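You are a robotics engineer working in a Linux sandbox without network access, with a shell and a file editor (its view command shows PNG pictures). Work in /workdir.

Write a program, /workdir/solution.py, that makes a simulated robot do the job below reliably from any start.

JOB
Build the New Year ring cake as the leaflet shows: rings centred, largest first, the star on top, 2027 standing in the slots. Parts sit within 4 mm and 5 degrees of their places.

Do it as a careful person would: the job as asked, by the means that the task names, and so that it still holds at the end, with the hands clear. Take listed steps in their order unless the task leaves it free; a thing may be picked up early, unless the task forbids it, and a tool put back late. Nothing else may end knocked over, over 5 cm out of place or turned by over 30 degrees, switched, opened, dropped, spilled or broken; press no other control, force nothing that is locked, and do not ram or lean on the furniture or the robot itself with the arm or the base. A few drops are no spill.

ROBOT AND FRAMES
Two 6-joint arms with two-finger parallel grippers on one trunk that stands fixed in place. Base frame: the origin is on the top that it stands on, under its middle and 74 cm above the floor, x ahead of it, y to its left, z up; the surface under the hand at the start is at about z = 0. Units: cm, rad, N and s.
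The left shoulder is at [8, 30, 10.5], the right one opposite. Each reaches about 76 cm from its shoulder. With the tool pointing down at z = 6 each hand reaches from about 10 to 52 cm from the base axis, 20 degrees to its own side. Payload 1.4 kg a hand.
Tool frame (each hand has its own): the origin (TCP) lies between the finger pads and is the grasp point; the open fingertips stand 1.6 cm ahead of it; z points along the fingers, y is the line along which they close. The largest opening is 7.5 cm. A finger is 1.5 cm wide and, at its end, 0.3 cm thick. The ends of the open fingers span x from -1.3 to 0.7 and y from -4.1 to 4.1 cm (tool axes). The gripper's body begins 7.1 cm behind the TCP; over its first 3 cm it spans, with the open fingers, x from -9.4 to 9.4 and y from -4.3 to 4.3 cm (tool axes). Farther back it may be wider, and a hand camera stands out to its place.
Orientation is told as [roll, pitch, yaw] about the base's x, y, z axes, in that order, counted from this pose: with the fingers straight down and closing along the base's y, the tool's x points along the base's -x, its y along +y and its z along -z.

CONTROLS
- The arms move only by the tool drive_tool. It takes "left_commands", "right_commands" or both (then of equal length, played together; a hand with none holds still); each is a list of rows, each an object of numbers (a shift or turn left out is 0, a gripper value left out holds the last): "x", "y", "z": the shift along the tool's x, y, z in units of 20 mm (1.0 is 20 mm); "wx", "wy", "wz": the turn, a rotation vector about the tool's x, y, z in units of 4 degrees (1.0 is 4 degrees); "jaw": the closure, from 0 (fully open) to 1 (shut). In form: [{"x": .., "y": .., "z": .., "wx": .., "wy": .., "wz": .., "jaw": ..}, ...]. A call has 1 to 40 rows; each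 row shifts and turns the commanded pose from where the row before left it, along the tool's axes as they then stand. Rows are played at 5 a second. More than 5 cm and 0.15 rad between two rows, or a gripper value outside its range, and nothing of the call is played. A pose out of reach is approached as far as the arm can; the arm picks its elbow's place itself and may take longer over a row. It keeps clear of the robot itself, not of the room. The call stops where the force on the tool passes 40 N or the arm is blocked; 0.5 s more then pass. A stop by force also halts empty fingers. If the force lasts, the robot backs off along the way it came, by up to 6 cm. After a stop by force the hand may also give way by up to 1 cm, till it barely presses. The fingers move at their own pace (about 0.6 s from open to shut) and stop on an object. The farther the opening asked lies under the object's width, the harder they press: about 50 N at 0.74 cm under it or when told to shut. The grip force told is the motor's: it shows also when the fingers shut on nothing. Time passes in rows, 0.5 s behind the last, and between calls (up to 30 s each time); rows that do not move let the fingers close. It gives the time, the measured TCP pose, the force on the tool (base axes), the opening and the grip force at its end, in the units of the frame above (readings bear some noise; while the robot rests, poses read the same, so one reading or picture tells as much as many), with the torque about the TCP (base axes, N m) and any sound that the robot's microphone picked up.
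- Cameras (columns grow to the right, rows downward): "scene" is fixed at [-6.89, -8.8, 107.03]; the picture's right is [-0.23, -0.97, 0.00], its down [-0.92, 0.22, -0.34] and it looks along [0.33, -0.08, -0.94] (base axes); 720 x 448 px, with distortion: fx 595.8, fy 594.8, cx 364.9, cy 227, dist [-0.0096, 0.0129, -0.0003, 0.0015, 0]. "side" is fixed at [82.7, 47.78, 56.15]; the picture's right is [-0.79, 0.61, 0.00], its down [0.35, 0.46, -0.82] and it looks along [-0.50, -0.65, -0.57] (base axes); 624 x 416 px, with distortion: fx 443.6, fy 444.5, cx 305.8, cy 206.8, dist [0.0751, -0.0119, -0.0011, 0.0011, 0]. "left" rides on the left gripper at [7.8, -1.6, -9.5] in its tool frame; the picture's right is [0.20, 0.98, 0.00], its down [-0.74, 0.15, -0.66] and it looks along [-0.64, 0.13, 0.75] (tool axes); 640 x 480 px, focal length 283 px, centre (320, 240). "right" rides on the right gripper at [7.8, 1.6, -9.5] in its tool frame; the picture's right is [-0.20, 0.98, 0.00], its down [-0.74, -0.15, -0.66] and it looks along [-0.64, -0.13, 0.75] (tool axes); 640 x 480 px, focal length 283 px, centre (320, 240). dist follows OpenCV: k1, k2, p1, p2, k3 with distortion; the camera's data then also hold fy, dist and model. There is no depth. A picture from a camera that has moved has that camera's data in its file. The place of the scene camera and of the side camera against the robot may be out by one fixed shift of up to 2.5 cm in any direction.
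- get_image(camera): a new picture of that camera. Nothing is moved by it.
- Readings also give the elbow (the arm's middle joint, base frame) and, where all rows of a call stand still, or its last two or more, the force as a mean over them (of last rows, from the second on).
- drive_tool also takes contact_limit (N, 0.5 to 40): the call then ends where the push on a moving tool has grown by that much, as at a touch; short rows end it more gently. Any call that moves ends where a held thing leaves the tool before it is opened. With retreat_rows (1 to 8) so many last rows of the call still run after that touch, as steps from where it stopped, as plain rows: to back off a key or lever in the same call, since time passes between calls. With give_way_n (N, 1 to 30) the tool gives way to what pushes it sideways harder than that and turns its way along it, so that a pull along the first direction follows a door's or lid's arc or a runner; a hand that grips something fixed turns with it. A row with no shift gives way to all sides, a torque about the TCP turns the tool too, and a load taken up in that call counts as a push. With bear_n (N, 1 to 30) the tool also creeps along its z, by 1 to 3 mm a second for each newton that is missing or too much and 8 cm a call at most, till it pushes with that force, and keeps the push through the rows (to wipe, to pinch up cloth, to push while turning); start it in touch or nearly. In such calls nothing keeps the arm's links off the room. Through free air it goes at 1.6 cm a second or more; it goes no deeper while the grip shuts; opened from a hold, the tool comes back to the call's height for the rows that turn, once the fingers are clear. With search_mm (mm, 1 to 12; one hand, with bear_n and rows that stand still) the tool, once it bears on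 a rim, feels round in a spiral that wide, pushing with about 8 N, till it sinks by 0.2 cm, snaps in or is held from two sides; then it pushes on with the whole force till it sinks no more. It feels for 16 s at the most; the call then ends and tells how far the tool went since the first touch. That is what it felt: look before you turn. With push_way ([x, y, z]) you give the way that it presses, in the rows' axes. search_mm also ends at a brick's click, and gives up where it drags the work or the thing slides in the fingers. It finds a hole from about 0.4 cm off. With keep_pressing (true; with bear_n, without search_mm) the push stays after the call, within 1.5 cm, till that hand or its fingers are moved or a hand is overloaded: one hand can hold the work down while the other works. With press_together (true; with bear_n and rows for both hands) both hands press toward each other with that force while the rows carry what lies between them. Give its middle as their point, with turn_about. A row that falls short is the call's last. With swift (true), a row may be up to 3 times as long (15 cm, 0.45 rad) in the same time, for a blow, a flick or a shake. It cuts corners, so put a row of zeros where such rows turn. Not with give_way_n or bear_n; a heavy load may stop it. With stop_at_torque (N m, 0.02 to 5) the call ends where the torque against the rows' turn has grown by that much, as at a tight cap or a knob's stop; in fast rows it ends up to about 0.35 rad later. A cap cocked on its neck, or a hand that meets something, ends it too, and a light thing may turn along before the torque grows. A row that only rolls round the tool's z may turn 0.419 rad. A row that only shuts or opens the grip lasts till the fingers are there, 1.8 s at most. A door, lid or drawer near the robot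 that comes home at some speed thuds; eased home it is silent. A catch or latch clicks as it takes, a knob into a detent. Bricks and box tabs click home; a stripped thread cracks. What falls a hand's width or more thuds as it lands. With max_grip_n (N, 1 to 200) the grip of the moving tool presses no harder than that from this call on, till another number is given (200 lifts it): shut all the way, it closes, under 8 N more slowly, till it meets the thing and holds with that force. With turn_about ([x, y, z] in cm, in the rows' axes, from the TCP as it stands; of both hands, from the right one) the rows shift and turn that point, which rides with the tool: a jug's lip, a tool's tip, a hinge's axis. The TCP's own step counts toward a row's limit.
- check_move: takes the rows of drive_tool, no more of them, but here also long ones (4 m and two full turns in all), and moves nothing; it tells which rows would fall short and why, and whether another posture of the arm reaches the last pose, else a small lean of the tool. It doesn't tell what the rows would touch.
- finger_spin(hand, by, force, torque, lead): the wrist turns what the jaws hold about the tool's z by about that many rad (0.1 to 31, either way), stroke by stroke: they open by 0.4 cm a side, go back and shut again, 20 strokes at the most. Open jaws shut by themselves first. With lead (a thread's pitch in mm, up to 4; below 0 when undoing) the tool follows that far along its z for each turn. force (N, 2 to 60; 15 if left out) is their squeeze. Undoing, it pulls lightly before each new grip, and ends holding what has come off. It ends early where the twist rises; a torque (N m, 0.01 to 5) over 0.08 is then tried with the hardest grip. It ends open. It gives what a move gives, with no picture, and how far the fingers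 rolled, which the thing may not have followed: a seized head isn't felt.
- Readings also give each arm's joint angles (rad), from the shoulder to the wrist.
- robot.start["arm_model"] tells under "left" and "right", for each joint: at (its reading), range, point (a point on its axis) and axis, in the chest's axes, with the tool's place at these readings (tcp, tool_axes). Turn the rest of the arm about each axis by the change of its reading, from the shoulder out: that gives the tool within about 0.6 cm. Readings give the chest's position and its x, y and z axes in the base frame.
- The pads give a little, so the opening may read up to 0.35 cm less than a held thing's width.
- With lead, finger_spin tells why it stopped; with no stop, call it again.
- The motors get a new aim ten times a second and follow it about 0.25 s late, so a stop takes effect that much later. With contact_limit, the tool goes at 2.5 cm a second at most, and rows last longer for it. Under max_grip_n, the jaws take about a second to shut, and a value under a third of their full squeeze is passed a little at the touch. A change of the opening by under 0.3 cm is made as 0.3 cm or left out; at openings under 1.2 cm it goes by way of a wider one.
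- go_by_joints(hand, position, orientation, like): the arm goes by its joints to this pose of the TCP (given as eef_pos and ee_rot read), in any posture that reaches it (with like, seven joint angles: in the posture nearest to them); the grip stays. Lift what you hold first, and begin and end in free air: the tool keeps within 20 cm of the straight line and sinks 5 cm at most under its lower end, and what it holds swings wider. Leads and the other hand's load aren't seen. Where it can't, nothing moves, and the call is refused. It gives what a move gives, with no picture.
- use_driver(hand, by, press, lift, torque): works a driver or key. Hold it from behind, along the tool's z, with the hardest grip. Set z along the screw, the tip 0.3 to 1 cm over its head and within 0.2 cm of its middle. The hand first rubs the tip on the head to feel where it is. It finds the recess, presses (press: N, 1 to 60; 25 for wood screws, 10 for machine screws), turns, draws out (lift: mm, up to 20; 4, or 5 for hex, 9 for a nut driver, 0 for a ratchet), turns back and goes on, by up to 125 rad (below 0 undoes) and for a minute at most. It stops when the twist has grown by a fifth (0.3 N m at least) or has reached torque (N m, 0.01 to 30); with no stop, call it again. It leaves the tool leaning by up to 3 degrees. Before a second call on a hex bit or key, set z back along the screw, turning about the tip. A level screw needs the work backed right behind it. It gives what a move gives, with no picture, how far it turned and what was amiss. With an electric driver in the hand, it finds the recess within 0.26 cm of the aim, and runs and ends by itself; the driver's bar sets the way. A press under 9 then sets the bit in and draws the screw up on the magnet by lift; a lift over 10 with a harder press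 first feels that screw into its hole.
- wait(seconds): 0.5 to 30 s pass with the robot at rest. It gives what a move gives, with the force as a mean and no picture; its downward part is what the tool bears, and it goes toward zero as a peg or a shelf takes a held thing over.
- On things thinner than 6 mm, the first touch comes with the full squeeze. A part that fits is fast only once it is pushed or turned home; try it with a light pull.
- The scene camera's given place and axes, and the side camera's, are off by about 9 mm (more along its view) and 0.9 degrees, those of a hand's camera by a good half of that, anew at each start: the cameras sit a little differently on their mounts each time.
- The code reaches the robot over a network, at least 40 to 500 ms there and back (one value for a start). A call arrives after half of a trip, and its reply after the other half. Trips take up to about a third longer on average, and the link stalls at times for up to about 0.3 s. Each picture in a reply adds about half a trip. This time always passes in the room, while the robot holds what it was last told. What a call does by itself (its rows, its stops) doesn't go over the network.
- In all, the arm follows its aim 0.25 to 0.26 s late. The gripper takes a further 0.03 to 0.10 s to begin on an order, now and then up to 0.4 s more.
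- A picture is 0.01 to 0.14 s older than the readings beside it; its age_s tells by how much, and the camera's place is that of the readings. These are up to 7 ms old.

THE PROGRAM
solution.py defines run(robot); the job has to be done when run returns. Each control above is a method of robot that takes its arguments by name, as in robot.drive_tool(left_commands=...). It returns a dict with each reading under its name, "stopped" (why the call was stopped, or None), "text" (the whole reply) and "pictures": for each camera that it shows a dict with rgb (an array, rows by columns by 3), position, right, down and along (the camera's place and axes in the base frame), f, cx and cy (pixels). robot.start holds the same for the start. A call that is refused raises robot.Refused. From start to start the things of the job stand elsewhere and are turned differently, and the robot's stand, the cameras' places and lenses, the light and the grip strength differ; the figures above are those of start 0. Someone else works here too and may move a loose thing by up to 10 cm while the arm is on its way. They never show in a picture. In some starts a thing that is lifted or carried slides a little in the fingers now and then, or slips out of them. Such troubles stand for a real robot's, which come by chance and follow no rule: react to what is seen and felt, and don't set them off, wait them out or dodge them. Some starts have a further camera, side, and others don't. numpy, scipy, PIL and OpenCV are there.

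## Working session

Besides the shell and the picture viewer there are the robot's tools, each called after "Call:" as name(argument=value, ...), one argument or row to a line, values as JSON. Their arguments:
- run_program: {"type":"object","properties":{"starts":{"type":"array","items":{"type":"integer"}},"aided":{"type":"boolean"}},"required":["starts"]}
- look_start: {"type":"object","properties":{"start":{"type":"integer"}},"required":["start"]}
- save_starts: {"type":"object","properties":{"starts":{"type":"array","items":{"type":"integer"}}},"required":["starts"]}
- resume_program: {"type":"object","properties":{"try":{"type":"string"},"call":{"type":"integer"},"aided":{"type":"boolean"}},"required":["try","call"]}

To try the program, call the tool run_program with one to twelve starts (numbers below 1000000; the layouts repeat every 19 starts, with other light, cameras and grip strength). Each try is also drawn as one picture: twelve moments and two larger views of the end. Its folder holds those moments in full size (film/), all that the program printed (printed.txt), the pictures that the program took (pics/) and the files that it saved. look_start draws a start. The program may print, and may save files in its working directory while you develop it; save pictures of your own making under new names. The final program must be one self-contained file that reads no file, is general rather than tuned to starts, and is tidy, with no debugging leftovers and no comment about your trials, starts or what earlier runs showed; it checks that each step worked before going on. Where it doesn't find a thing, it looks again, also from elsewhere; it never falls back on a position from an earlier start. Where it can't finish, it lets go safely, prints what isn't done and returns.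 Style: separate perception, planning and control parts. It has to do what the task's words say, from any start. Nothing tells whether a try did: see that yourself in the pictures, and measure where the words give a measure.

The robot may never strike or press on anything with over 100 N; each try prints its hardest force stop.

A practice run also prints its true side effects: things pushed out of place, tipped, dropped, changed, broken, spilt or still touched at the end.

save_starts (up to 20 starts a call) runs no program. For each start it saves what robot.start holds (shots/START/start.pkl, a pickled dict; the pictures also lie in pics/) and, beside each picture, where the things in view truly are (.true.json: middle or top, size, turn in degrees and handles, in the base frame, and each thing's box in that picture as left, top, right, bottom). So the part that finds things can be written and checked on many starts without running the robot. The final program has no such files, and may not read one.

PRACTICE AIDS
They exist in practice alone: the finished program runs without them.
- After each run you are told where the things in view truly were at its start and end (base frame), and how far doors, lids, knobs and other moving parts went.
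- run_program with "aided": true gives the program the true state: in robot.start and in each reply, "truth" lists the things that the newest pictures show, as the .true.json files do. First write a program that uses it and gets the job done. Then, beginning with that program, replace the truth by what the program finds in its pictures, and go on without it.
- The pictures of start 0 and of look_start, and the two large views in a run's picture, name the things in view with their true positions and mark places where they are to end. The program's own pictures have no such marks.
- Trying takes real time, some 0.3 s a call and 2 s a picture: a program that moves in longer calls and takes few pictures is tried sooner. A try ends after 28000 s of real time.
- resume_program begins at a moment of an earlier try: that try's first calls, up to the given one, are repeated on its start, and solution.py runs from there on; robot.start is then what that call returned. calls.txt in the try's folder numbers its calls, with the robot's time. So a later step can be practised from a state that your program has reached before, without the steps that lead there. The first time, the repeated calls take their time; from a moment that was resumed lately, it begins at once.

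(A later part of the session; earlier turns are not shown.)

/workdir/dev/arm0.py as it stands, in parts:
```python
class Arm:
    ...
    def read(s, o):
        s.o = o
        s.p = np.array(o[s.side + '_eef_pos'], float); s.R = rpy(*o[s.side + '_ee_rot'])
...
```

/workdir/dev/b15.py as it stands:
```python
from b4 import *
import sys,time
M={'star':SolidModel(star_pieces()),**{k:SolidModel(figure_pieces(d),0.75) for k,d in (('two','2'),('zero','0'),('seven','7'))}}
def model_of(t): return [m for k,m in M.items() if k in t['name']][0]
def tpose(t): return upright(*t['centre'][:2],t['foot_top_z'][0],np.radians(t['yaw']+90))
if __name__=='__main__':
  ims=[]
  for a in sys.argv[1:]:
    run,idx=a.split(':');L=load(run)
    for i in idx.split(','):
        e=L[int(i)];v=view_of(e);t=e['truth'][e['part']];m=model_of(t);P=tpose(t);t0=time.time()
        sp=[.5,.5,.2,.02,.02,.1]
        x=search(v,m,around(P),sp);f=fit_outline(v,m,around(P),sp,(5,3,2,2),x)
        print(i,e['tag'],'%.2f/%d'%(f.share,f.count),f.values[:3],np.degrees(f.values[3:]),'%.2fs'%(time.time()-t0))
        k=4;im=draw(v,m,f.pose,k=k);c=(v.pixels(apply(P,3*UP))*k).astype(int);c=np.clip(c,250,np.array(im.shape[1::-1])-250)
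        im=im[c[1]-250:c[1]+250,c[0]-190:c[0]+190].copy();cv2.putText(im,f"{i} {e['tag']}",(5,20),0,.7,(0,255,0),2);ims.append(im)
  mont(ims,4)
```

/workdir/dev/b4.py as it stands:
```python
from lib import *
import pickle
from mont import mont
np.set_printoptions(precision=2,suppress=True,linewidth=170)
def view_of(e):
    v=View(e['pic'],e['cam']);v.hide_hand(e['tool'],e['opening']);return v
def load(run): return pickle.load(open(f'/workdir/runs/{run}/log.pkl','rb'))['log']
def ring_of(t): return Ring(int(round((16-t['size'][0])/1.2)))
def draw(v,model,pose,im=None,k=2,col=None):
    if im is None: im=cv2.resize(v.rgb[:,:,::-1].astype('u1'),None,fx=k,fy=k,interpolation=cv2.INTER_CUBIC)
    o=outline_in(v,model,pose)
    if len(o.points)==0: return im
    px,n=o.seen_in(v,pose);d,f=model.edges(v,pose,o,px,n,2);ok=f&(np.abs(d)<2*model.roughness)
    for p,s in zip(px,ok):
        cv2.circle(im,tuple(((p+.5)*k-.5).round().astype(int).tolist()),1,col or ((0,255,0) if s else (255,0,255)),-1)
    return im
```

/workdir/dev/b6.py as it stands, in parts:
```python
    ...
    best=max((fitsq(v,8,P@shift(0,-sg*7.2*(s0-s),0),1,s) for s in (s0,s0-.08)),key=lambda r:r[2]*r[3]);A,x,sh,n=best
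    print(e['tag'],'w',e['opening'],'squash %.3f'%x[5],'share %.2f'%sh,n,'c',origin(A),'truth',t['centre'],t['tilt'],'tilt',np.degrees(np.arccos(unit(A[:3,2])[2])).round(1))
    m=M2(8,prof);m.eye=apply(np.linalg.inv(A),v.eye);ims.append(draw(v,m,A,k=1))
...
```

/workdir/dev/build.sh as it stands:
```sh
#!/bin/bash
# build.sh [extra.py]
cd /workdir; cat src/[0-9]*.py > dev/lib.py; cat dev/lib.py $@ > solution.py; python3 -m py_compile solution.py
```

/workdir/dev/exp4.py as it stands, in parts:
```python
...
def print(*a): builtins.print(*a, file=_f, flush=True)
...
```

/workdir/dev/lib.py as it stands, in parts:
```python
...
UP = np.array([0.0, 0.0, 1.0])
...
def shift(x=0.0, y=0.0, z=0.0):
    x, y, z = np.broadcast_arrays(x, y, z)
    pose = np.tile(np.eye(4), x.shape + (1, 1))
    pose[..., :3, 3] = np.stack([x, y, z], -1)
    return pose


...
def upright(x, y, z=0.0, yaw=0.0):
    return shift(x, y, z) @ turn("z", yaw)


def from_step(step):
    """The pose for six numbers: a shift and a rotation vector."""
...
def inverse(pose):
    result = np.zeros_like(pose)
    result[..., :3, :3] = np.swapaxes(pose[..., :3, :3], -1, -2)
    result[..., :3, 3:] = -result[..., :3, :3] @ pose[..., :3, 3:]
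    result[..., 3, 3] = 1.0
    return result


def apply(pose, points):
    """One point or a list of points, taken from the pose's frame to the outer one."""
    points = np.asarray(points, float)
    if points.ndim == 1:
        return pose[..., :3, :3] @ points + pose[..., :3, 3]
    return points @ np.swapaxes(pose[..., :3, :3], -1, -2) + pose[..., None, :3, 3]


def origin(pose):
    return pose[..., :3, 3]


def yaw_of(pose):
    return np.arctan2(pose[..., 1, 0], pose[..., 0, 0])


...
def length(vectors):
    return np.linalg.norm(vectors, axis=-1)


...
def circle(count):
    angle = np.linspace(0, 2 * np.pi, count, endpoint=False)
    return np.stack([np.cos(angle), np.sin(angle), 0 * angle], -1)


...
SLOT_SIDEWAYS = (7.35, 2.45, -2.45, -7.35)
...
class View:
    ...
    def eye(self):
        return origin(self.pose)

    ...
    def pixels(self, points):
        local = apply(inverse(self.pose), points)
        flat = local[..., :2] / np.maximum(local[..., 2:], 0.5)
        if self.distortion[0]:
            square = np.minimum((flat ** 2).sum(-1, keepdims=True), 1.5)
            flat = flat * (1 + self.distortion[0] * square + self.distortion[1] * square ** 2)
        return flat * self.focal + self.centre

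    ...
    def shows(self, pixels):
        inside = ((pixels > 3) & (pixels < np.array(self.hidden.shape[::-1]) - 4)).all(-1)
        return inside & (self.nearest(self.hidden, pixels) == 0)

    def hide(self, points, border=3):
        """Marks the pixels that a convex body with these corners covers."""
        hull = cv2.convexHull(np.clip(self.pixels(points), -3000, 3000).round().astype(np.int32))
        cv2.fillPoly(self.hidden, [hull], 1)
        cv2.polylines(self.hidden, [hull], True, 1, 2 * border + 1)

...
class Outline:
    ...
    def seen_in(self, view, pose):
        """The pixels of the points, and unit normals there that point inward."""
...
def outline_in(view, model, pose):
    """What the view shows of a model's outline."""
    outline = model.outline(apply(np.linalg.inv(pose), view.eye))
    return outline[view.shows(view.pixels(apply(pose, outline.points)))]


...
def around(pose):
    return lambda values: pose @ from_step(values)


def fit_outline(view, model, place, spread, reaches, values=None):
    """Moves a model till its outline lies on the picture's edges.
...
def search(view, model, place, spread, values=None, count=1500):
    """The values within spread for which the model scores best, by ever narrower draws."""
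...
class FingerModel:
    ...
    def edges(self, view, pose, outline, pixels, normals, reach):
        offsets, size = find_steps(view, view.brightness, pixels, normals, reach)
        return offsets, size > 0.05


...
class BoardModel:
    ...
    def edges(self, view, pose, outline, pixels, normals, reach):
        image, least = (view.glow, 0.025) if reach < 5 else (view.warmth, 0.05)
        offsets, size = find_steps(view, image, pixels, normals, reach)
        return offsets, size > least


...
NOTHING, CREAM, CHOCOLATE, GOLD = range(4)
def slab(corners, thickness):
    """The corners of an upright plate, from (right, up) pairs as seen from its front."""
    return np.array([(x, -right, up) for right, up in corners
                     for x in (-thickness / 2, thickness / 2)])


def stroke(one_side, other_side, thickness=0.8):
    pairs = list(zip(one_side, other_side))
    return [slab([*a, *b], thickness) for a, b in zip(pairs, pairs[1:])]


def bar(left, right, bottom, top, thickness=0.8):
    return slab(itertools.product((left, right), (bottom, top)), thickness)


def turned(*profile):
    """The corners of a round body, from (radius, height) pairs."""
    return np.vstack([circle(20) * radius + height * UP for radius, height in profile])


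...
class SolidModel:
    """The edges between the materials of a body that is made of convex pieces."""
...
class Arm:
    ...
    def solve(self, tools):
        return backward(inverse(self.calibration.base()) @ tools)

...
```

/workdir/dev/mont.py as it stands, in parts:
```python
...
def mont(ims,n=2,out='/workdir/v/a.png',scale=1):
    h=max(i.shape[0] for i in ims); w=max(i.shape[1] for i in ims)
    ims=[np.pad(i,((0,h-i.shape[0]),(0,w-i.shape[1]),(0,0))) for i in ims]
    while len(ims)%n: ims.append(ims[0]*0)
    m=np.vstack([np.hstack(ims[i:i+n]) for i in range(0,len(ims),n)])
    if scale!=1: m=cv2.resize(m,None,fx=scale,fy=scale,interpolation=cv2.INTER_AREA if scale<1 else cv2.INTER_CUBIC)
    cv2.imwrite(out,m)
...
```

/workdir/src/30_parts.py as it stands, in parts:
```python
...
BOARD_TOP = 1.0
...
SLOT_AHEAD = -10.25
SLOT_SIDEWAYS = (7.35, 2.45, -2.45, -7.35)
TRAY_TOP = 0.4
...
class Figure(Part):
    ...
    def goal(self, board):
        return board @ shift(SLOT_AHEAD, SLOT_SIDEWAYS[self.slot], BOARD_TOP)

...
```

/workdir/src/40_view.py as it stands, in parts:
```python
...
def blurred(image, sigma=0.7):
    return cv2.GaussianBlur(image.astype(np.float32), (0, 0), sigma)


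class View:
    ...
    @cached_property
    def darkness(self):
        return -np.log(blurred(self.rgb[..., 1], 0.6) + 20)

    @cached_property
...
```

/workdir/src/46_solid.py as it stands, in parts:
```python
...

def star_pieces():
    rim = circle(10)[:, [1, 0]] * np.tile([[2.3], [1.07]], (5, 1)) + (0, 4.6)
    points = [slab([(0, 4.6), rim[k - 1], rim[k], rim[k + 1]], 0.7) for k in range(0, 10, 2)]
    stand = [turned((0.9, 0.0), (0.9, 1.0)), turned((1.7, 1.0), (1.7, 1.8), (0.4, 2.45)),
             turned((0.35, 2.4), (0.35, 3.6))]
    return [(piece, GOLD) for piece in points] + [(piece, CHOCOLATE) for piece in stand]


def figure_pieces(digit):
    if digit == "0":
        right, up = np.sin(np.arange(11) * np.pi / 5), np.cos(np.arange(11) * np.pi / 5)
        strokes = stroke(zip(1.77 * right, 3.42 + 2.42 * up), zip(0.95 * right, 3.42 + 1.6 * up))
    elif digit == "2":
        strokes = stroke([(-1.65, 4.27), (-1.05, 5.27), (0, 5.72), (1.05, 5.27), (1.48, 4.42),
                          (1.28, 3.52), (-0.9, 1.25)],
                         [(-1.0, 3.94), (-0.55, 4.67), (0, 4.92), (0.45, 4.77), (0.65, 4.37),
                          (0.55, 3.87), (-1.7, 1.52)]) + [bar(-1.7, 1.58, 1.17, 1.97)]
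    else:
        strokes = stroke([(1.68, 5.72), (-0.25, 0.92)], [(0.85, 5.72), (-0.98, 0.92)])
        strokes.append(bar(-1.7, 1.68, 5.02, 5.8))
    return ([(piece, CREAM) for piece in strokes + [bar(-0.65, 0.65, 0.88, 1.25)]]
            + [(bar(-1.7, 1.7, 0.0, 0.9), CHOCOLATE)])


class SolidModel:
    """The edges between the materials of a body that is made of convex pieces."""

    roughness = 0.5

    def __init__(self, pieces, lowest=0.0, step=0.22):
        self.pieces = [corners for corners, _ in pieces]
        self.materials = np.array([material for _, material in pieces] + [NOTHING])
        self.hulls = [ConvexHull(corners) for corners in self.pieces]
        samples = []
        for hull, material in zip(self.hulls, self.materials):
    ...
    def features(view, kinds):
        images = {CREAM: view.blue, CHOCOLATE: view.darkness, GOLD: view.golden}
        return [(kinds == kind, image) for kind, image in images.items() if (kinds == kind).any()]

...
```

View /workdir/v/a.png

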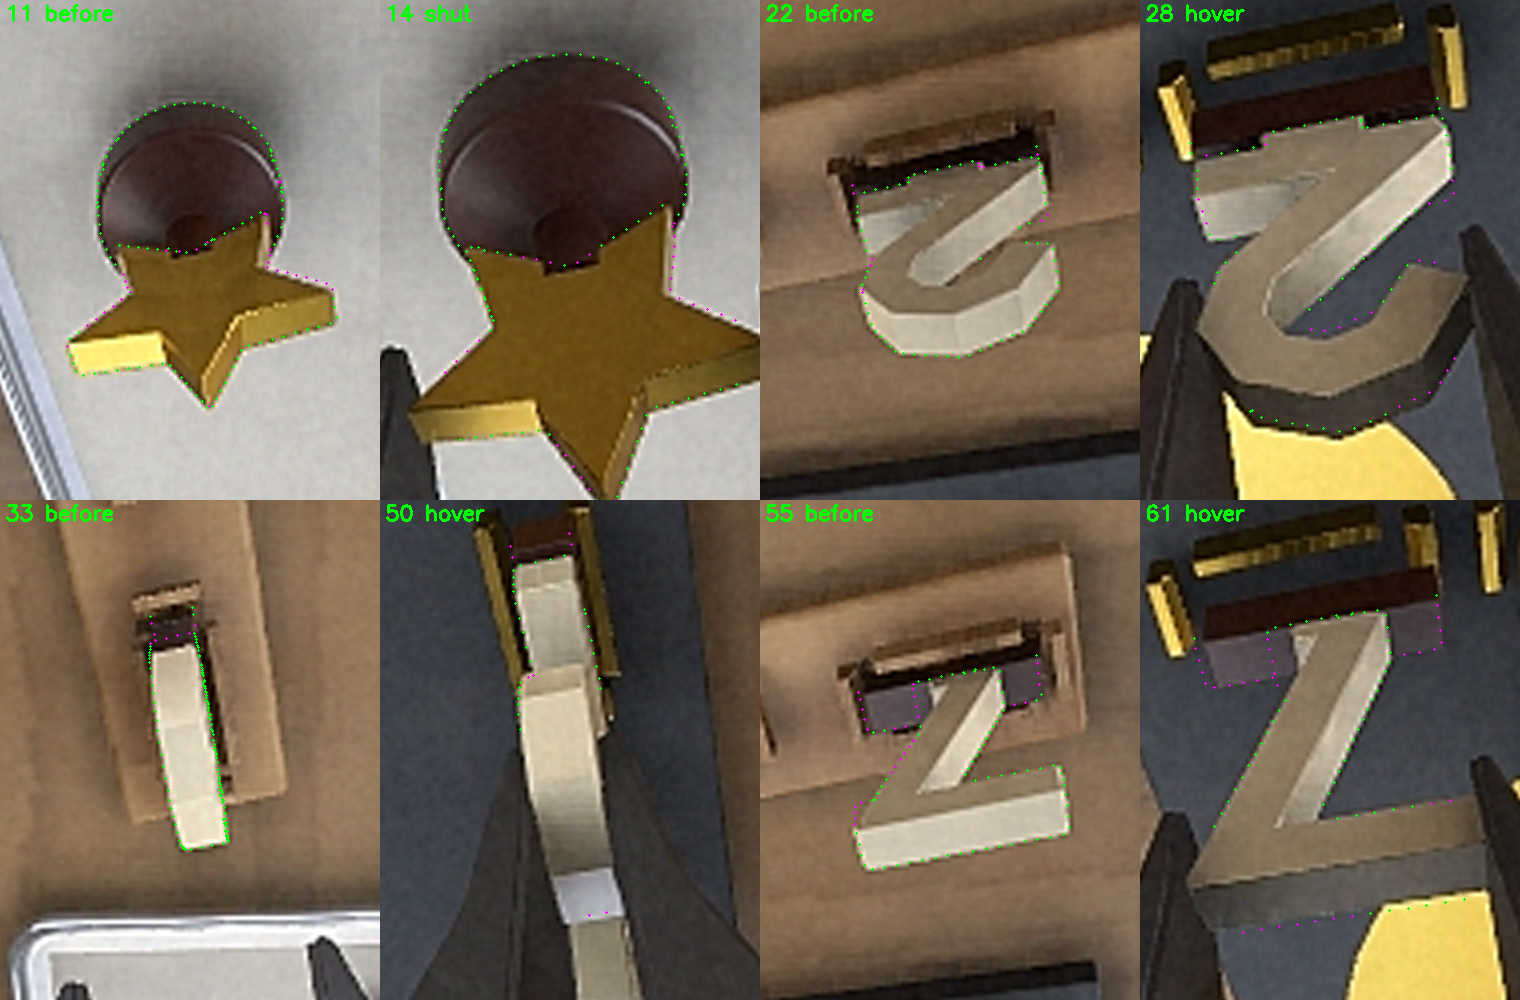

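```bash
cd /workdir/dev && cat > b16.py <<'E'
from b15 import *
from scipy.optimize import nnls
def two(x):
    o=x[:14].reshape(7,2);i=x[14:28].reshape(7,2)
    return [(p,CREAM) for p in stroke(o,i,x[35])+[bar(*x[28:32],x[35]),bar(x[32],x[33],x[34]-.02,1.25,x[35])]]+[(bar(-x[36],x[36],0,x[34],x[37]),CHOCOLATE)]
two0=np.r_[np.ravel([(-1.65, 4.27), (-1.05, 5.27), (0, 5.72), (1.05, 5.27), (1.48, 4.42),(1.28, 3.52), (-0.9, 1.25)]),np.ravel([(-1.0, 3.94), (-0.55, 4.67), (0, 4.92), (0.45, 4.77), (0.65, 4.37),(0.55, 3.87), (-1.7, 1.52)]),-1.7,1.58,1.17,1.97,-.65,.65,.9,.8,1.7,.8]
def seven(x):
    return [(p,CREAM) for p in stroke([(x[0],5.72),(x[1],.92)],[(x[2],5.72),(x[3],.92)],x[12])+[bar(*x[4:8],x[12]),bar(x[8],x[9],x[11]-.02,x[10],x[12])]]+[(bar(-x[13],x[13],0,x[11],x[14]),CHOCOLATE)]
seven0=np.array([1.68,-.25,.85,-.98,-1.7,1.68,5.02,5.8,-.65,.25,1.25,.9,.8,1.7,.8])
def zero(x):
    r,u=np.sin(np.arange(11)*np.pi/5),np.cos(np.arange(11)*np.pi/5)
    return [(p,CREAM) for p in stroke(zip(x[0]*r,x[4]+x[1]*u),zip(x[2]*r,x[4]+x[3]*u),x[8])+[bar(-x[5],x[5],x[7]-.02,x[6],x[8])]]+[(bar(-x[9],x[9],0,x[7],x[10]),CHOCOLATE)]
zero0=np.array([1.77,2.42,.95,1.6,3.42,.65,1.25,.9,.8,1.7,.8])
def star(x):
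    rim=circle(10)[:,[1,0]]*np.tile([[x[0]],[x[1]]],(5,1))+(0,x[2])
    return [(slab([(0,x[2]),rim[k-1],rim[k],rim[k+1]],x[3]),GOLD) for k in range(0,10,2)]+[(p,CHOCOLATE) for p in (turned((x[4],0),(x[4],x[6])),turned((x[5],x[6]),(x[5],x[7]),(.4,x[8])),turned((x[9],2.4),(x[9],x[10])))]
star0=np.array([2.3,1.07,4.6,.7,.9,1.7,1.,1.8,2.45,.35,3.6])
def rails(x):
    sec=[(0,1.05),(0,x[4]),(x[5],x[6]),(x[7],x[8]),(x[9],1.05)];P=[]
    for y in SLOT_SIDEWAYS:
        for k,(d,h) in enumerate([(x[0],x[2]),(x[1],x[3])]*2):
            P.append(apply(upright(x[10],y*x[11]/7.35,0,k*np.pi/2),[(d+a,s*h,z) for a,z in sec for s in(-1,1)]))
    return [(p,GOLD) for p in P]
rails0=np.array([.48,1.83,1.4,.48,1.6,.2,1.9,.42,1.8,.25,-10.25,7.35])
def weights(m,o):
    W=np.zeros((len(o.points),sum(len(p) for p in m.pieces)));off=np.cumsum([0]+[len(p) for p in m.pieces])
    E=[(off[k]+a,off[k]+b) for k,h in enumerate(m.hulls) for s in h.simplices for a,b in ((s[0],s[1]),(s[1],s[2]),(s[0],s[2]))];E=np.array(E);V=np.vstack(m.pieces)
    A,B=V[E[:,0]],V[E[:,1]];s=np.clip(((o.points[:,None]-A)*(B-A)).sum(-1)/((B-A)**2).sum(-1),0,1);d=length(A+s[...,None]*(B-A)-o.points[:,None]);b=d.argmin(1);r=np.arange(len(b))
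    W[r,E[b,0]]=1-s[r,b];W[r,E[b,1]]+=s[r,b];return W
def bundle(make,x0,obs,low,sp,sig=.1):
    x=x0.copy();vals=[None]*len(obs);sp=np.array(sp)
    for it in range(4):
        m=SolidModel(make(x),low);V0=np.vstack(m.pieces);J=np.stack([(np.vstack([p for p,_ in make(x+1e-3*d)])-V0)/1e-3 for d in np.eye(len(x))],-1)
        H=np.eye(len(x))/sig**2;g=(x0-x)/sig**2;sh=[]
        for n,(v,P) in enumerate(obs):
            if vals[n] is None: vals[n]=search(v,m,around(P),sp)
            f=fit_outline(v,m,around(P),sp,(4,3,2),vals[n]);vals[n]=f.values;sh.append(f.share)
            if f.share<.45: continue
            o=outline_in(v,m,f.pose);px,nr=o.seen_in(v,f.pose);d,ok=m.edges(v,f.pose,o,px,nr,3);W=weights(m,o)
            Jx=np.stack([((v.pixels(apply(f.pose,o.points+1e-3*W@J[...,k]))-px)*nr).sum(1)/1e-3 for k in range(len(x))],1)
            Jp=np.stack([((v.pixels(apply(around(P)(f.values+1e-4*e),o.points))-px)*nr).sum(1)/1e-4 for e in np.eye(6)],1)
            w=ok/(1+(d/.7)**2);A=Jp.T@(w[:,None]*Jp)+np.diag(sp**-2.);B=Jp.T@(w[:,None]*Jx);gp=Jp.T@(w*d)-f.values/sp**2
            H+=Jx.T@(w[:,None]*Jx)-B.T@np.linalg.solve(A,B);g+=Jx.T@(w*d)-B.T@np.linalg.solve(A,gp)
        x=x+np.linalg.solve(H,g)
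    print(make.__name__,len(obs),'share %.2f'%np.mean(sh),x,'\n   mean',np.mean(vals,0)[:3],'sd',np.std(vals,0)[:3]);return x
if __name__=='__main__':
  L=[e for r in ('023_start5','023_start16') for e in load(r) if 'part' in e]
  for make,x0 in ((star,star0),(two,two0),(seven,seven0),(zero,zero0)):
    obs=[(view_of(e),tpose(t)) for e in L for t in e['truth'] if make.__name__ in t['name'] and t['tilt']<3 and 'chocolate' in t['name'] and length(origin(e['cam'])-t['centre'])<21 and view_of(e).shows(view_of(e).pixels(np.array([t['centre']])))[0]]
    bundle(make,x0,obs[::max(1,len(obs)//50)],0 if make is star else .75,[.2,.2,.15,.02,.02,.03])
  obs=[]
  for e in L:
    v=view_of(e)
    for t in e['truth']:
        if 'figure' in t['name']:
            for p in model_of(t).pieces: v.hide(apply(tpose(t),p),4)
    if length(origin(e['cam'])-apply(e['board'],(-10,0,1)))<24 and all(t['tilt']<3 for t in e['truth'] if 'figure' in t['name']): obs.append((v,e['board']))
  x=bundle(rails,rails0,obs[::max(1,len(obs)//40)],1.0,[.2,.2,.1,.005,.005,.01])
  m=SolidModel(rails(x),1.0);ims=[]
  for v,P in obs[::len(obs)//4][:4]:
    sp=[.2,.2,.1,.005,.005,.01];f=fit_outline(v,m,around(P),sp,(4,3,2));k=4;im=draw(v,m,f.pose,k=k);c=(v.pixels(apply(P,(-10.25,0,1)))*k).astype(int);c=np.clip(c,380,np.array(im.shape[1::-1])-380)
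    ims.append(im[c[1]-280:c[1]+280,c[0]-380:c[0]+380])
  mont(ims,2)
E
time python3 b16.py
```

```text
star 30 share 0.85 [2.25 1.02 4.55 0.66 0.93 1.7  1.01 1.9  2.52 0.46 3.58] 
   mean [-0.07  0.1   0.01] sd [0.11 0.1  0.04]
two 76 share 0.81 [-1.7   4.27 -1.02  5.41  0.04  5.74  1.08  5.33  1.58  4.36  1.28  3.35 -0.9   1.04 -1.01  3.88 -0.48  4.74 -0.    4.91  0.46  4.74  0.75  4.32  0.61  3.83 -1.8   1.44
 -1.72  1.64  1.09  1.87 -0.74  0.71  0.75  0.8   1.82  0.92] 
   mean [-0.09 -0.03 -0.02] sd [0.11 0.08 0.05]
seven 56 share 0.81 [ 1.75 -0.13  0.87 -0.98 -1.71  1.7   5.05  5.82 -0.59  0.35  1.19  0.88  0.8   1.73  0.94] 
   mean [-0.14  0.05 -0.03] sd [0.08 0.09 0.06]
zero 37 share 0.82 [1.69 2.61 0.83 1.68 3.14 0.75 1.25 0.76 0.78 1.78 0.94] 
   mean [-0.09  0.01 -0.03] sd [0.06 0.08 0.06]
rails 53 share 0.81 [  0.5    1.84   1.37   0.61   1.61   0.11   1.81   0.43   1.66   0.3  -10.24   7.55] 
   mean [-0.    0.03  0.01] sd [0.07 0.09 0.05]
real	1m1.255s
user	0m55.587s
sys	0m2.622s
```

View /workdir/v/a.png

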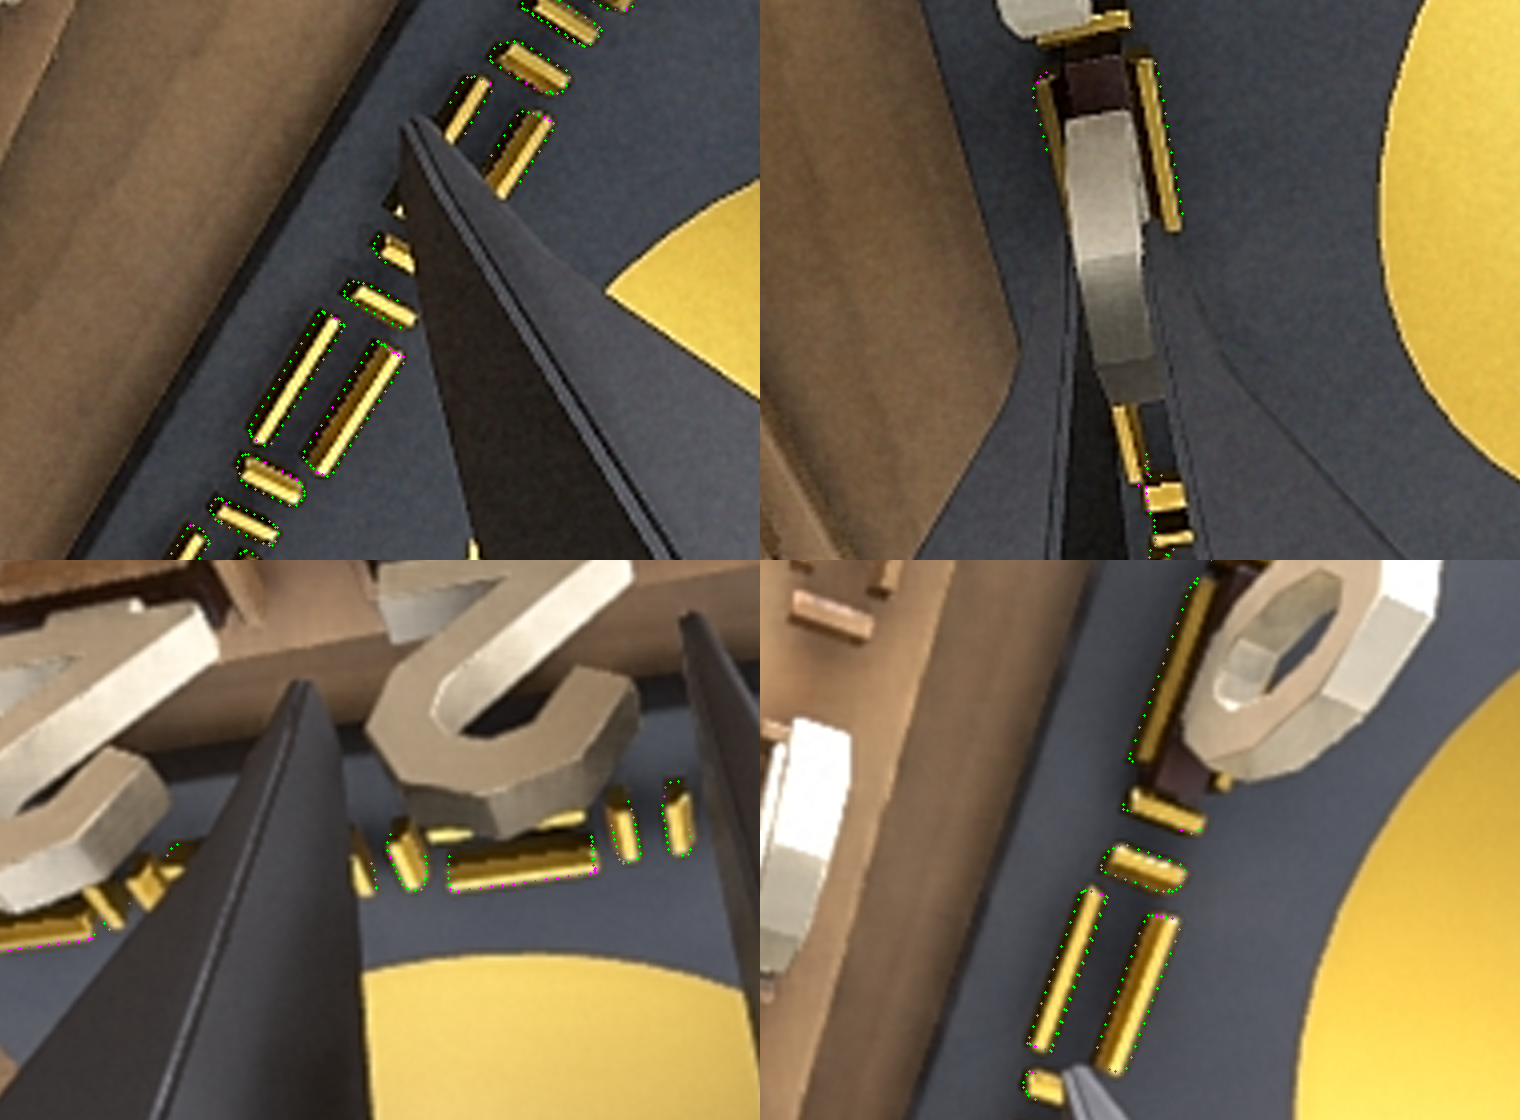

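```bash
cd /workdir && python3 - <<'E'
s=open('/workdir/src/46_solid.py').read()
a=s.index('def star_pieces');b=s.index('class SolidModel')
s=s[:a]+'''def star_pieces():
    rim = circle(10)[:, [1, 0]] * np.tile([[2.26], [1.02]], (5, 1)) + (0, 4.56)
    points = [slab([(0, 4.56), rim[k - 1], rim[k], rim[k + 1]], 0.68) for k in range(0, 10, 2)]
    stand = [turned((0.93, 0.0), (0.93, 1.0)), turned((1.7, 1.0), (1.7, 1.9), (0.4, 2.5)),
             turned((0.45, 2.4), (0.45, 3.6))]
    return [(piece, GOLD) for piece in points] + [(piece, CHOCOLATE) for piece in stand]


def figure_pieces(digit):
    if digit == "0":
        right, up = np.sin(np.arange(11) * np.pi / 5), np.cos(np.arange(11) * np.pi / 5)
        strokes = stroke(zip(1.72 * right, 3.16 + 2.62 * up), zip(0.85 * right, 3.16 + 1.68 * up))
        strokes.append(bar(-0.73, 0.73, 0.78, 1.25))
    elif digit == "2":
        strokes = stroke([(-1.7, 4.27), (-1.02, 5.41), (0.04, 5.75), (1.08, 5.33), (1.58, 4.36),
                          (1.28, 3.35), (-0.82, 1.12)],
                         [(-1.01, 3.88), (-0.48, 4.74), (0, 4.91), (0.46, 4.74), (0.75, 4.32),
                          (0.61, 3.83), (-1.72, 1.52)])
        strokes += [bar(-1.72, 1.64, 1.1, 1.88), bar(-0.73, 0.73, 0.78, 1.25)]
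    else:
        strokes = stroke([(1.72, 5.65), (-0.13, 0.92)], [(0.87, 5.72), (-0.98, 0.92)])
        strokes += [bar(-1.71, 1.7, 5.04, 5.82), bar(-0.6, 0.35, 0.78, 1.2)]
    return [(piece, CREAM) for piece in strokes] + [(bar(-1.76, 1.76, 0, 0.8, 0.92), CHOCOLATE)]


def rail_pieces():
    section = [(0.0, 1.05), (0.0, 1.6), (0.11, 1.81), (0.43, 1.66), (0.3, 1.05)]
    sides = enumerate([(0.5, 1.37), (1.84, 0.61)] * 2)
    return [(apply(upright(SLOT_AHEAD, sideways, 0, side * np.pi / 2),
                   [(gap + out, end, z) for out, z in section for end in (-half, half)]), GOLD)
            for (side, (gap, half)), sideways in itertools.product(sides, SLOT_SIDEWAYS)]


'''+s[b:]
open('/workdir/src/46_solid.py','w').write(s)
s=open('/workdir/src/30_parts.py').read()
s=s.replace("SLOT_SIDEWAYS = (7.35, 2.45, -2.45, -7.35)","SLOT_SIDEWAYS = (7.52, 2.51, -2.51, -7.52)\nSLOT_FLOOR = 1.2\nRAIL_TOP = 1.9")
s=s.replace("SLOT_SIDEWAYS[self.slot], BOARD_TOP)","SLOT_SIDEWAYS[self.slot], SLOT_FLOOR)")
open('/workdir/src/30_parts.py','w').write(s)
E
dev/build.sh; cd dev; cat > b17.py <<'E'
from b15 import *
R=SolidModel(rail_pieces(),1.0)
for r in ('023_start5','023_start16'):
  L=[e for e in load(r) if 'part' in e]
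  for e in L:
    t=e['truth'][e['part']];m=model_of(t)
    if 'star' in t['name']: continue
    v=view_of(e)
    if e['tag']=='before':
        sp=[.5,.5,.2,.01,.01,.1];f=fit_outline(v,m,around(e['pose']),sp,(5,3,2,2),search(v,m,around(e['pose']),sp));P=f.pose;print(t['name'],'%.2f'%f.share,f.values[:3],end=' ')
    if e['tag']=='near':
        sp=[.3,.3,.15,.01,.01,.05];f=fit_outline(v,m,around(P),sp,(5,3,2,2));P=f.pose;print('%.2f'%f.share,origin(inverse(e['pose'])@P))
    if e['tag']=='at': g=inverse(e['tool'])@P
    if e['tag'] in('shut','up','over','hover','low'):
        face=e['opening']<1.2
        c=apply(inverse(g),(0,0,0));pinch=shift(*c)
        sp=[.15,.15,.15,.04,.04,.04]
        f=fit_outline(v,m,lambda x:e['tool']@g@pinch@from_step(x)@inverse(pinch),sp,(5,3,2,2))
        s='   %-5s %.2f/%-3d'%(e['tag'],f.share,f.count)
        if e['tag'] in('over','hover','low'):
            for u in e['truth']:
                if 'figure' in u['name']:
                    for p in model_of(u).pieces: v.hide(apply(f.pose if u is t else tpose(u),p),2)
            b=fit_outline(v,R,around(e['board']),[.3,.3,.1,.005,.005,.01],(6,4,3,2))
            rel=inverse(b.pose)@f.pose;tru=inverse(e['board'])@tpose(t)
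            y=min(SLOT_SIDEWAYS,key=lambda y:abs(y-tru[1,3]))
            s+=' rails %.2f/%-3d %s  true %s err %s  yaw %.1f/%.1f'%(b.share,b.count,b.values[:3],origin(tru)-(SLOT_AHEAD,y,0),origin(rel)-origin(tru),np.degrees(yaw_of(rel)),np.degrees(yaw_of(tru)))
            print(s,'F' if face else 'E')
E
python3 b17.py
```

```text
chocolate figure two 0.91 [-0.11  0.05  0.02] 0.82 [-0.14  0.13  0.01]
   over  0.76/66  rails 0.91/415 [ 0.02 -0.13  0.08]  true [-0.05  0.08  3.8 ] err [ 0.09 -0.06 -0.18]  yaw -0.7/0.0 E
   hover 0.71/63  rails 0.91/371 [-0.03 -0.1   0.04]  true [-0.05 -0.02  2.3 ] err [-0.04  0.04 -0.03]  yaw 0.1/0.0 E
   low   0.69/61  rails 0.89/326 [-0.06  0.04  0.05]  true [-0.05 -0.12  1.2 ] err [-0.05  0.06 -0.05]  yaw 0.5/0.0 E
   low   0.68/60  rails 0.90/327 [-0.03 -0.07  0.06]  true [-0.05 -0.12  1.2 ] err [-0.03  0.06 -0.07]  yaw 0.4/0.0 E
chocolate figure zero 0.82 [-0.02  0.08 -0.22] 0.82 [-0.03 -0.02 -0.21]
   over  0.71/27  rails 0.75/120 [-0.15  0.2   0.1 ]  true [-0.25 -0.11  3.6 ] err [ 0.02 -0.12 -0.28]  yaw -0.1/0.0 F
   hover 0.63/24  rails 0.79/129 [-0.04  0.09  0.12]  true [ 0.05 -0.11  2.2 ] err [-0.08 -0.14 -0.31]  yaw -0.3/0.0 F
   low   0.61/23  rails 0.72/106 [-0.07  0.19  0.05]  true [ 0.05 -0.11  1.2 ] err [-0.02 -0.06 -0.24]  yaw -0.5/0.0 F
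   low   0.63/24  rails 0.77/110 [-0.05  0.13  0.05]  true [ 0.15 -0.01  1.2 ] err [-0.07 -0.14 -0.24]  yaw 0.1/0.0 F
chocolate figure two 0.79 [ 0.07 -0.08 -0.05] 0.82 [-0.03 -0.16 -0.06]
   over  0.69/29  rails 0.75/164 [ 0.08 -0.09 -0.  ]  true [-0.15  0.21  3.9 ] err [-0.06 -0.1  -0.11]  yaw -0.4/0.0 F
   hover 0.64/27  rails 0.67/140 [-0.05 -0.02  0.03]  true [-0.15  0.21  2.3 ] err [ 0.06 -0.07 -0.13]  yaw -0.8/0.0 F
   low   0.68/28  rails 0.62/127 [-0.02  0.04 -0.06]  true [-0.25  0.11  1.9 ] err [ 0.04  0.01 -0.12]  yaw -0.8/0.0 F
   low   0.71/29  rails 0.63/128 [-0.05  0.02 -0.06]  true [-0.25  0.11  1.9 ] err [ 0.05  0.02 -0.16]  yaw -0.9/0.0 F
chocolate figure seven 0.76 [-0.13  0.07  0.01] 0.79 [-0.17  0.1  -0.01]
   over  0.61/52  rails 0.78/260 [-0.12  0.08  0.04]  true [-0.15  0.22  3.8 ] err [ 0.04 -0.07 -0.31]  yaw -1.4/-1.0 E
   hover 0.62/53  rails 0.73/199 [-0.11  0.07  0.02]  true [0.05 0.32 2.5 ] err [ 0.   -0.04 -0.21]  yaw -2.0/-1.0 E
   low   0.67/56  rails 0.75/188 [-0.13  0.13 -0.02]  true [-0.05  0.22  1.8 ] err [-0.04 -0.01 -0.11]  yaw -2.2/-1.0 E
   low   0.68/58  rails 0.69/172 [-0.17  0.04 -0.01]  true [-0.05  0.12  1.7 ] err [ 0.04  0.08 -0.14]  yaw -1.7/0.0 E
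chocolate figure two 0.87 [-0.2   0.1   0.21] 0.89 [-0.26  0.13  0.16]
   over  0.57/53  rails 0.88/404 [-0.03  0.02  0.05]  true [-0.05 -0.12  4.2 ] err [-0.2   0.03  0.07]  yaw 0.8/0.0 E
   hover 0.65/60  rails 0.88/351 [-0.04  0.03  0.08]  true [ 0.05 -0.12  2.3 ] err [-0.24  0.07  0.03]  yaw 0.8/0.0 E
   low   0.66/60  rails 0.82/294 [-0.06 -0.05  0.04]  true [ 0.05 -0.12  1.2 ] err [-0.21  0.13  0.04]  yaw 1.0/0.0 E
   low   0.67/61  rails 0.82/295 [-0.04 -0.05  0.03]  true [ 0.05 -0.12  1.2 ] err [-0.21  0.13  0.04]  yaw 1.1/0.0 E
chocolate figure zero 0.94 [-0.18 -0.12  0.03] 0.87 [-0.12 -0.08 -0.03]
   over  0.89/48  rails 0.72/181 [0.07 0.12 0.07]  true [-0.05 -0.21  4.  ] err [-0.18 -0.01 -0.14]  yaw 0.2/-1.0 F
   hover 0.88/43  rails 0.70/151 [0.01 0.07 0.02]  true [-0.15 -0.21  2.  ] err [-0.19 -0.02  0.01]  yaw 1.4/0.0 F
   low   0.80/40  rails 0.64/141 [ 0.06 -0.04 -0.03]  true [ 0.05 -0.11  1.2 ] err [-0.17  0.06  0.  ]  yaw 0.7/0.0 F
   low   0.82/41  rails 0.65/143 [ 0.06 -0.06 -0.02]  true [ 0.05 -0.11  1.2 ] err [-0.18  0.05  0.01]  yaw 0.8/0.0 F
chocolate figure two 0.96 [-0.02 -0.08  0.08] 0.83 [-0.02 -0.12  0.02]
   over  0.94/29  rails 0.69/156 [ 0.12 -0.05  0.04]  true [-0.05  0.11  4.  ] err [-0.05 -0.15 -0.14]  yaw 0.6/0.0 F
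   hover 0.97/30  rails 0.64/131 [0.05 0.08 0.01]  true [-0.15  0.01  2.3 ] err [-0.04 -0.09 -0.08]  yaw 0.7/0.0 F
   low   0.94/30  rails 0.68/126 [ 0.06 -0.02 -0.07]  true [-0.05  0.11  1.2 ] err [-0.04 -0.1  -0.02]  yaw 1.2/0.0 F
   low   0.91/32  rails 0.66/122 [ 0.06 -0.01 -0.07]  true [-0.05  0.11  1.2 ] err [-0.05 -0.09 -0.04]  yaw 1.4/0.0 F
chocolate figure seven 0.84 [-0.4   0.06  0.23] 0.85 [-0.44  0.1   0.14]
   over  0.68/56  rails 0.86/205 [-0.05 -0.04  0.11]  true [-0.25  0.22  4.2 ] err [-0.02  0.06 -0.26]  yaw -0.3/0.0 E
   hover 0.66/54  rails 0.83/147 [-0.09  0.02  0.1 ]  true [-0.25  0.22  2.4 ] err [ 0.    0.03 -0.25]  yaw -0.3/0.0 E
   low   0.79/66  rails 0.82/137 [-0.13  0.04  0.02]  true [-0.25  0.32  1.9 ] err [-0.03 -0.06 -0.26]  yaw -0.7/0.0 E
   low   0.81/69  rails 0.80/144 [-0.13 -0.05 -0.  ]  true [-0.15  0.32  1.9 ] err [-0.13 -0.05 -0.24]  yaw -0.8/0.0 E
```

```bash
cd /workdir && python3 - <<'E'
s=open('/workdir/src/40_view.py').read()
s=s.replace('''    def darkness(self):
        return -np.log(blurred(self.rgb[..., 1], 0.6) + 20)
''','''    def cocoa(self):
        """High on what is dark and reddish."""
        return self.hue @ np.float32([0.8, -0.3]) - 0.4 * np.log(blurred(self.rgb[..., 1]) + 20)
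''')
open('/workdir/src/40_view.py','w').write(s)
s=open('/workdir/src/46_solid.py').read()
s=s.replace('view.darkness','view.cocoa')
open('/workdir/src/46_solid.py','w').write(s)
s=open('/workdir/dev/b17.py').read()
s=s.replace("        face=e['opening']<1.2\n","        face=e['opening']<1.2;m=SolidModel(list(zip(m.pieces,m.materials)),0 if e['tag']!='low' else .7)\n")
s=s.replace("            print(s,'F' if face else 'E')","""            print(s,'F' if face else 'E') if e['tag']!='low' else 0
            if e['tag']=='hover':
                v=view_of(e);k=4;im=draw(v,m,f.pose,k=k);c=(v.pixels(apply(f.pose,2*UP))*k).astype(int);ims.append(im[c[1]-250:c[1]+250,c[0]-190:c[0]+190])""")
s=s.replace("for r in (","ims=[]\nfor r in (")+"mont(ims,4)\n"
open('/workdir/dev/b17.py','w').write(s)
E
dev/build.sh; cd dev; python3 b17.py
```

```text
chocolate figure two 0.91 [-0.11  0.05  0.02] 0.82 [-0.14  0.13  0.01]
   over  0.76/84  rails 0.91/415 [ 0.02 -0.13  0.08]  true [-0.05  0.08  3.8 ] err [ 0.1  -0.06 -0.2 ]  yaw -0.6/0.0 E
   hover 0.71/82  rails 0.91/371 [-0.03 -0.1   0.04]  true [-0.05 -0.02  2.3 ] err [-0.01  0.02 -0.06]  yaw 0.1/0.0 E
chocolate figure zero 0.83 [-0.03  0.08 -0.23] 0.82 [-0.03 -0.02 -0.21]
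   over  0.61/39  rails 0.75/120 [-0.15  0.2   0.1 ]  true [-0.25 -0.11  3.6 ] err [ 0.01 -0.07 -0.29]  yaw -0.2/0.0 F
   hover 0.80/47  rails 0.79/128 [-0.04  0.09  0.13]  true [ 0.05 -0.11  2.2 ] err [ 0.09 -0.1  -0.29]  yaw 0.7/0.0 F
chocolate figure two 0.79 [ 0.07 -0.08 -0.05] 0.81 [-0.03 -0.16 -0.06]
   over  0.76/54  rails 0.73/162 [ 0.07 -0.09 -0.  ]  true [-0.15  0.21  3.9 ] err [-0.1  -0.08 -0.12]  yaw 1.8/0.0 F
   hover 0.85/60  rails 0.66/139 [-0.05 -0.02  0.03]  true [-0.15  0.21  2.3 ] err [-0.04 -0.07 -0.12]  yaw 1.4/0.0 F
chocolate figure seven 0.76 [-0.13  0.06  0.01] 0.78 [-0.18  0.1  -0.  ]
   over  0.67/73  rails 0.78/260 [-0.12  0.08  0.04]  true [-0.15  0.22  3.8 ] err [ 0.05 -0.07 -0.31]  yaw -1.4/-1.0 E
   hover 0.67/73  rails 0.73/200 [-0.11  0.07  0.02]  true [0.05 0.32 2.5 ] err [ 0.01 -0.05 -0.2 ]  yaw -1.9/-1.0 E
chocolate figure two 0.87 [-0.2   0.1   0.21] 0.89 [-0.26  0.13  0.16]
   over  0.66/73  rails 0.88/404 [-0.03  0.02  0.05]  true [-0.05 -0.12  4.2 ] err [-0.12 -0.02 -0.03]  yaw -0.1/0.0 E
   hover 0.60/75  rails 0.88/351 [-0.04  0.03  0.08]  true [ 0.05 -0.12  2.3 ] err [-0.25  0.06  0.03]  yaw 1.4/0.0 E
chocolate figure zero 0.95 [-0.18 -0.12  0.03] 0.87 [-0.12 -0.08 -0.03]
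   over  0.69/61  rails 0.73/186 [0.07 0.12 0.06]  true [-0.05 -0.21  4.  ] err [-0.24 -0.04 -0.12]  yaw 0.7/-1.0 F
   hover 0.81/65  rails 0.72/164 [ 0.02  0.06 -0.01]  true [-0.15 -0.21  2.  ] err [-0.08 -0.    0.03]  yaw 1.6/0.0 F
chocolate figure two 0.94 [-0.02 -0.08  0.07] 0.85 [-0.02 -0.11  0.02]
   over  0.47/37  rails 0.69/150 [ 0.13 -0.05  0.04]  true [-0.05  0.11  4.  ] err [-0.24 -0.13 -0.1 ]  yaw 1.5/0.0 F
   hover 0.84/54  rails 0.65/132 [0.05 0.08 0.02]  true [-0.15  0.01  2.3 ] err [-0.06 -0.06 -0.08]  yaw 1.4/0.0 F
chocolate figure seven 0.83 [-0.4   0.06  0.23] 0.84 [-0.44  0.11  0.15]
   over  0.74/85  rails 0.86/208 [-0.05 -0.04  0.11]  true [-0.25  0.22  4.2 ] err [ 0.01  0.04 -0.27]  yaw 0.1/0.0 E
   hover 0.68/78  rails 0.83/147 [-0.09  0.02  0.1 ]  true [-0.25  0.22  2.4 ] err [ 0.02  0.01 -0.25]  yaw -0.7/0.0 E
```

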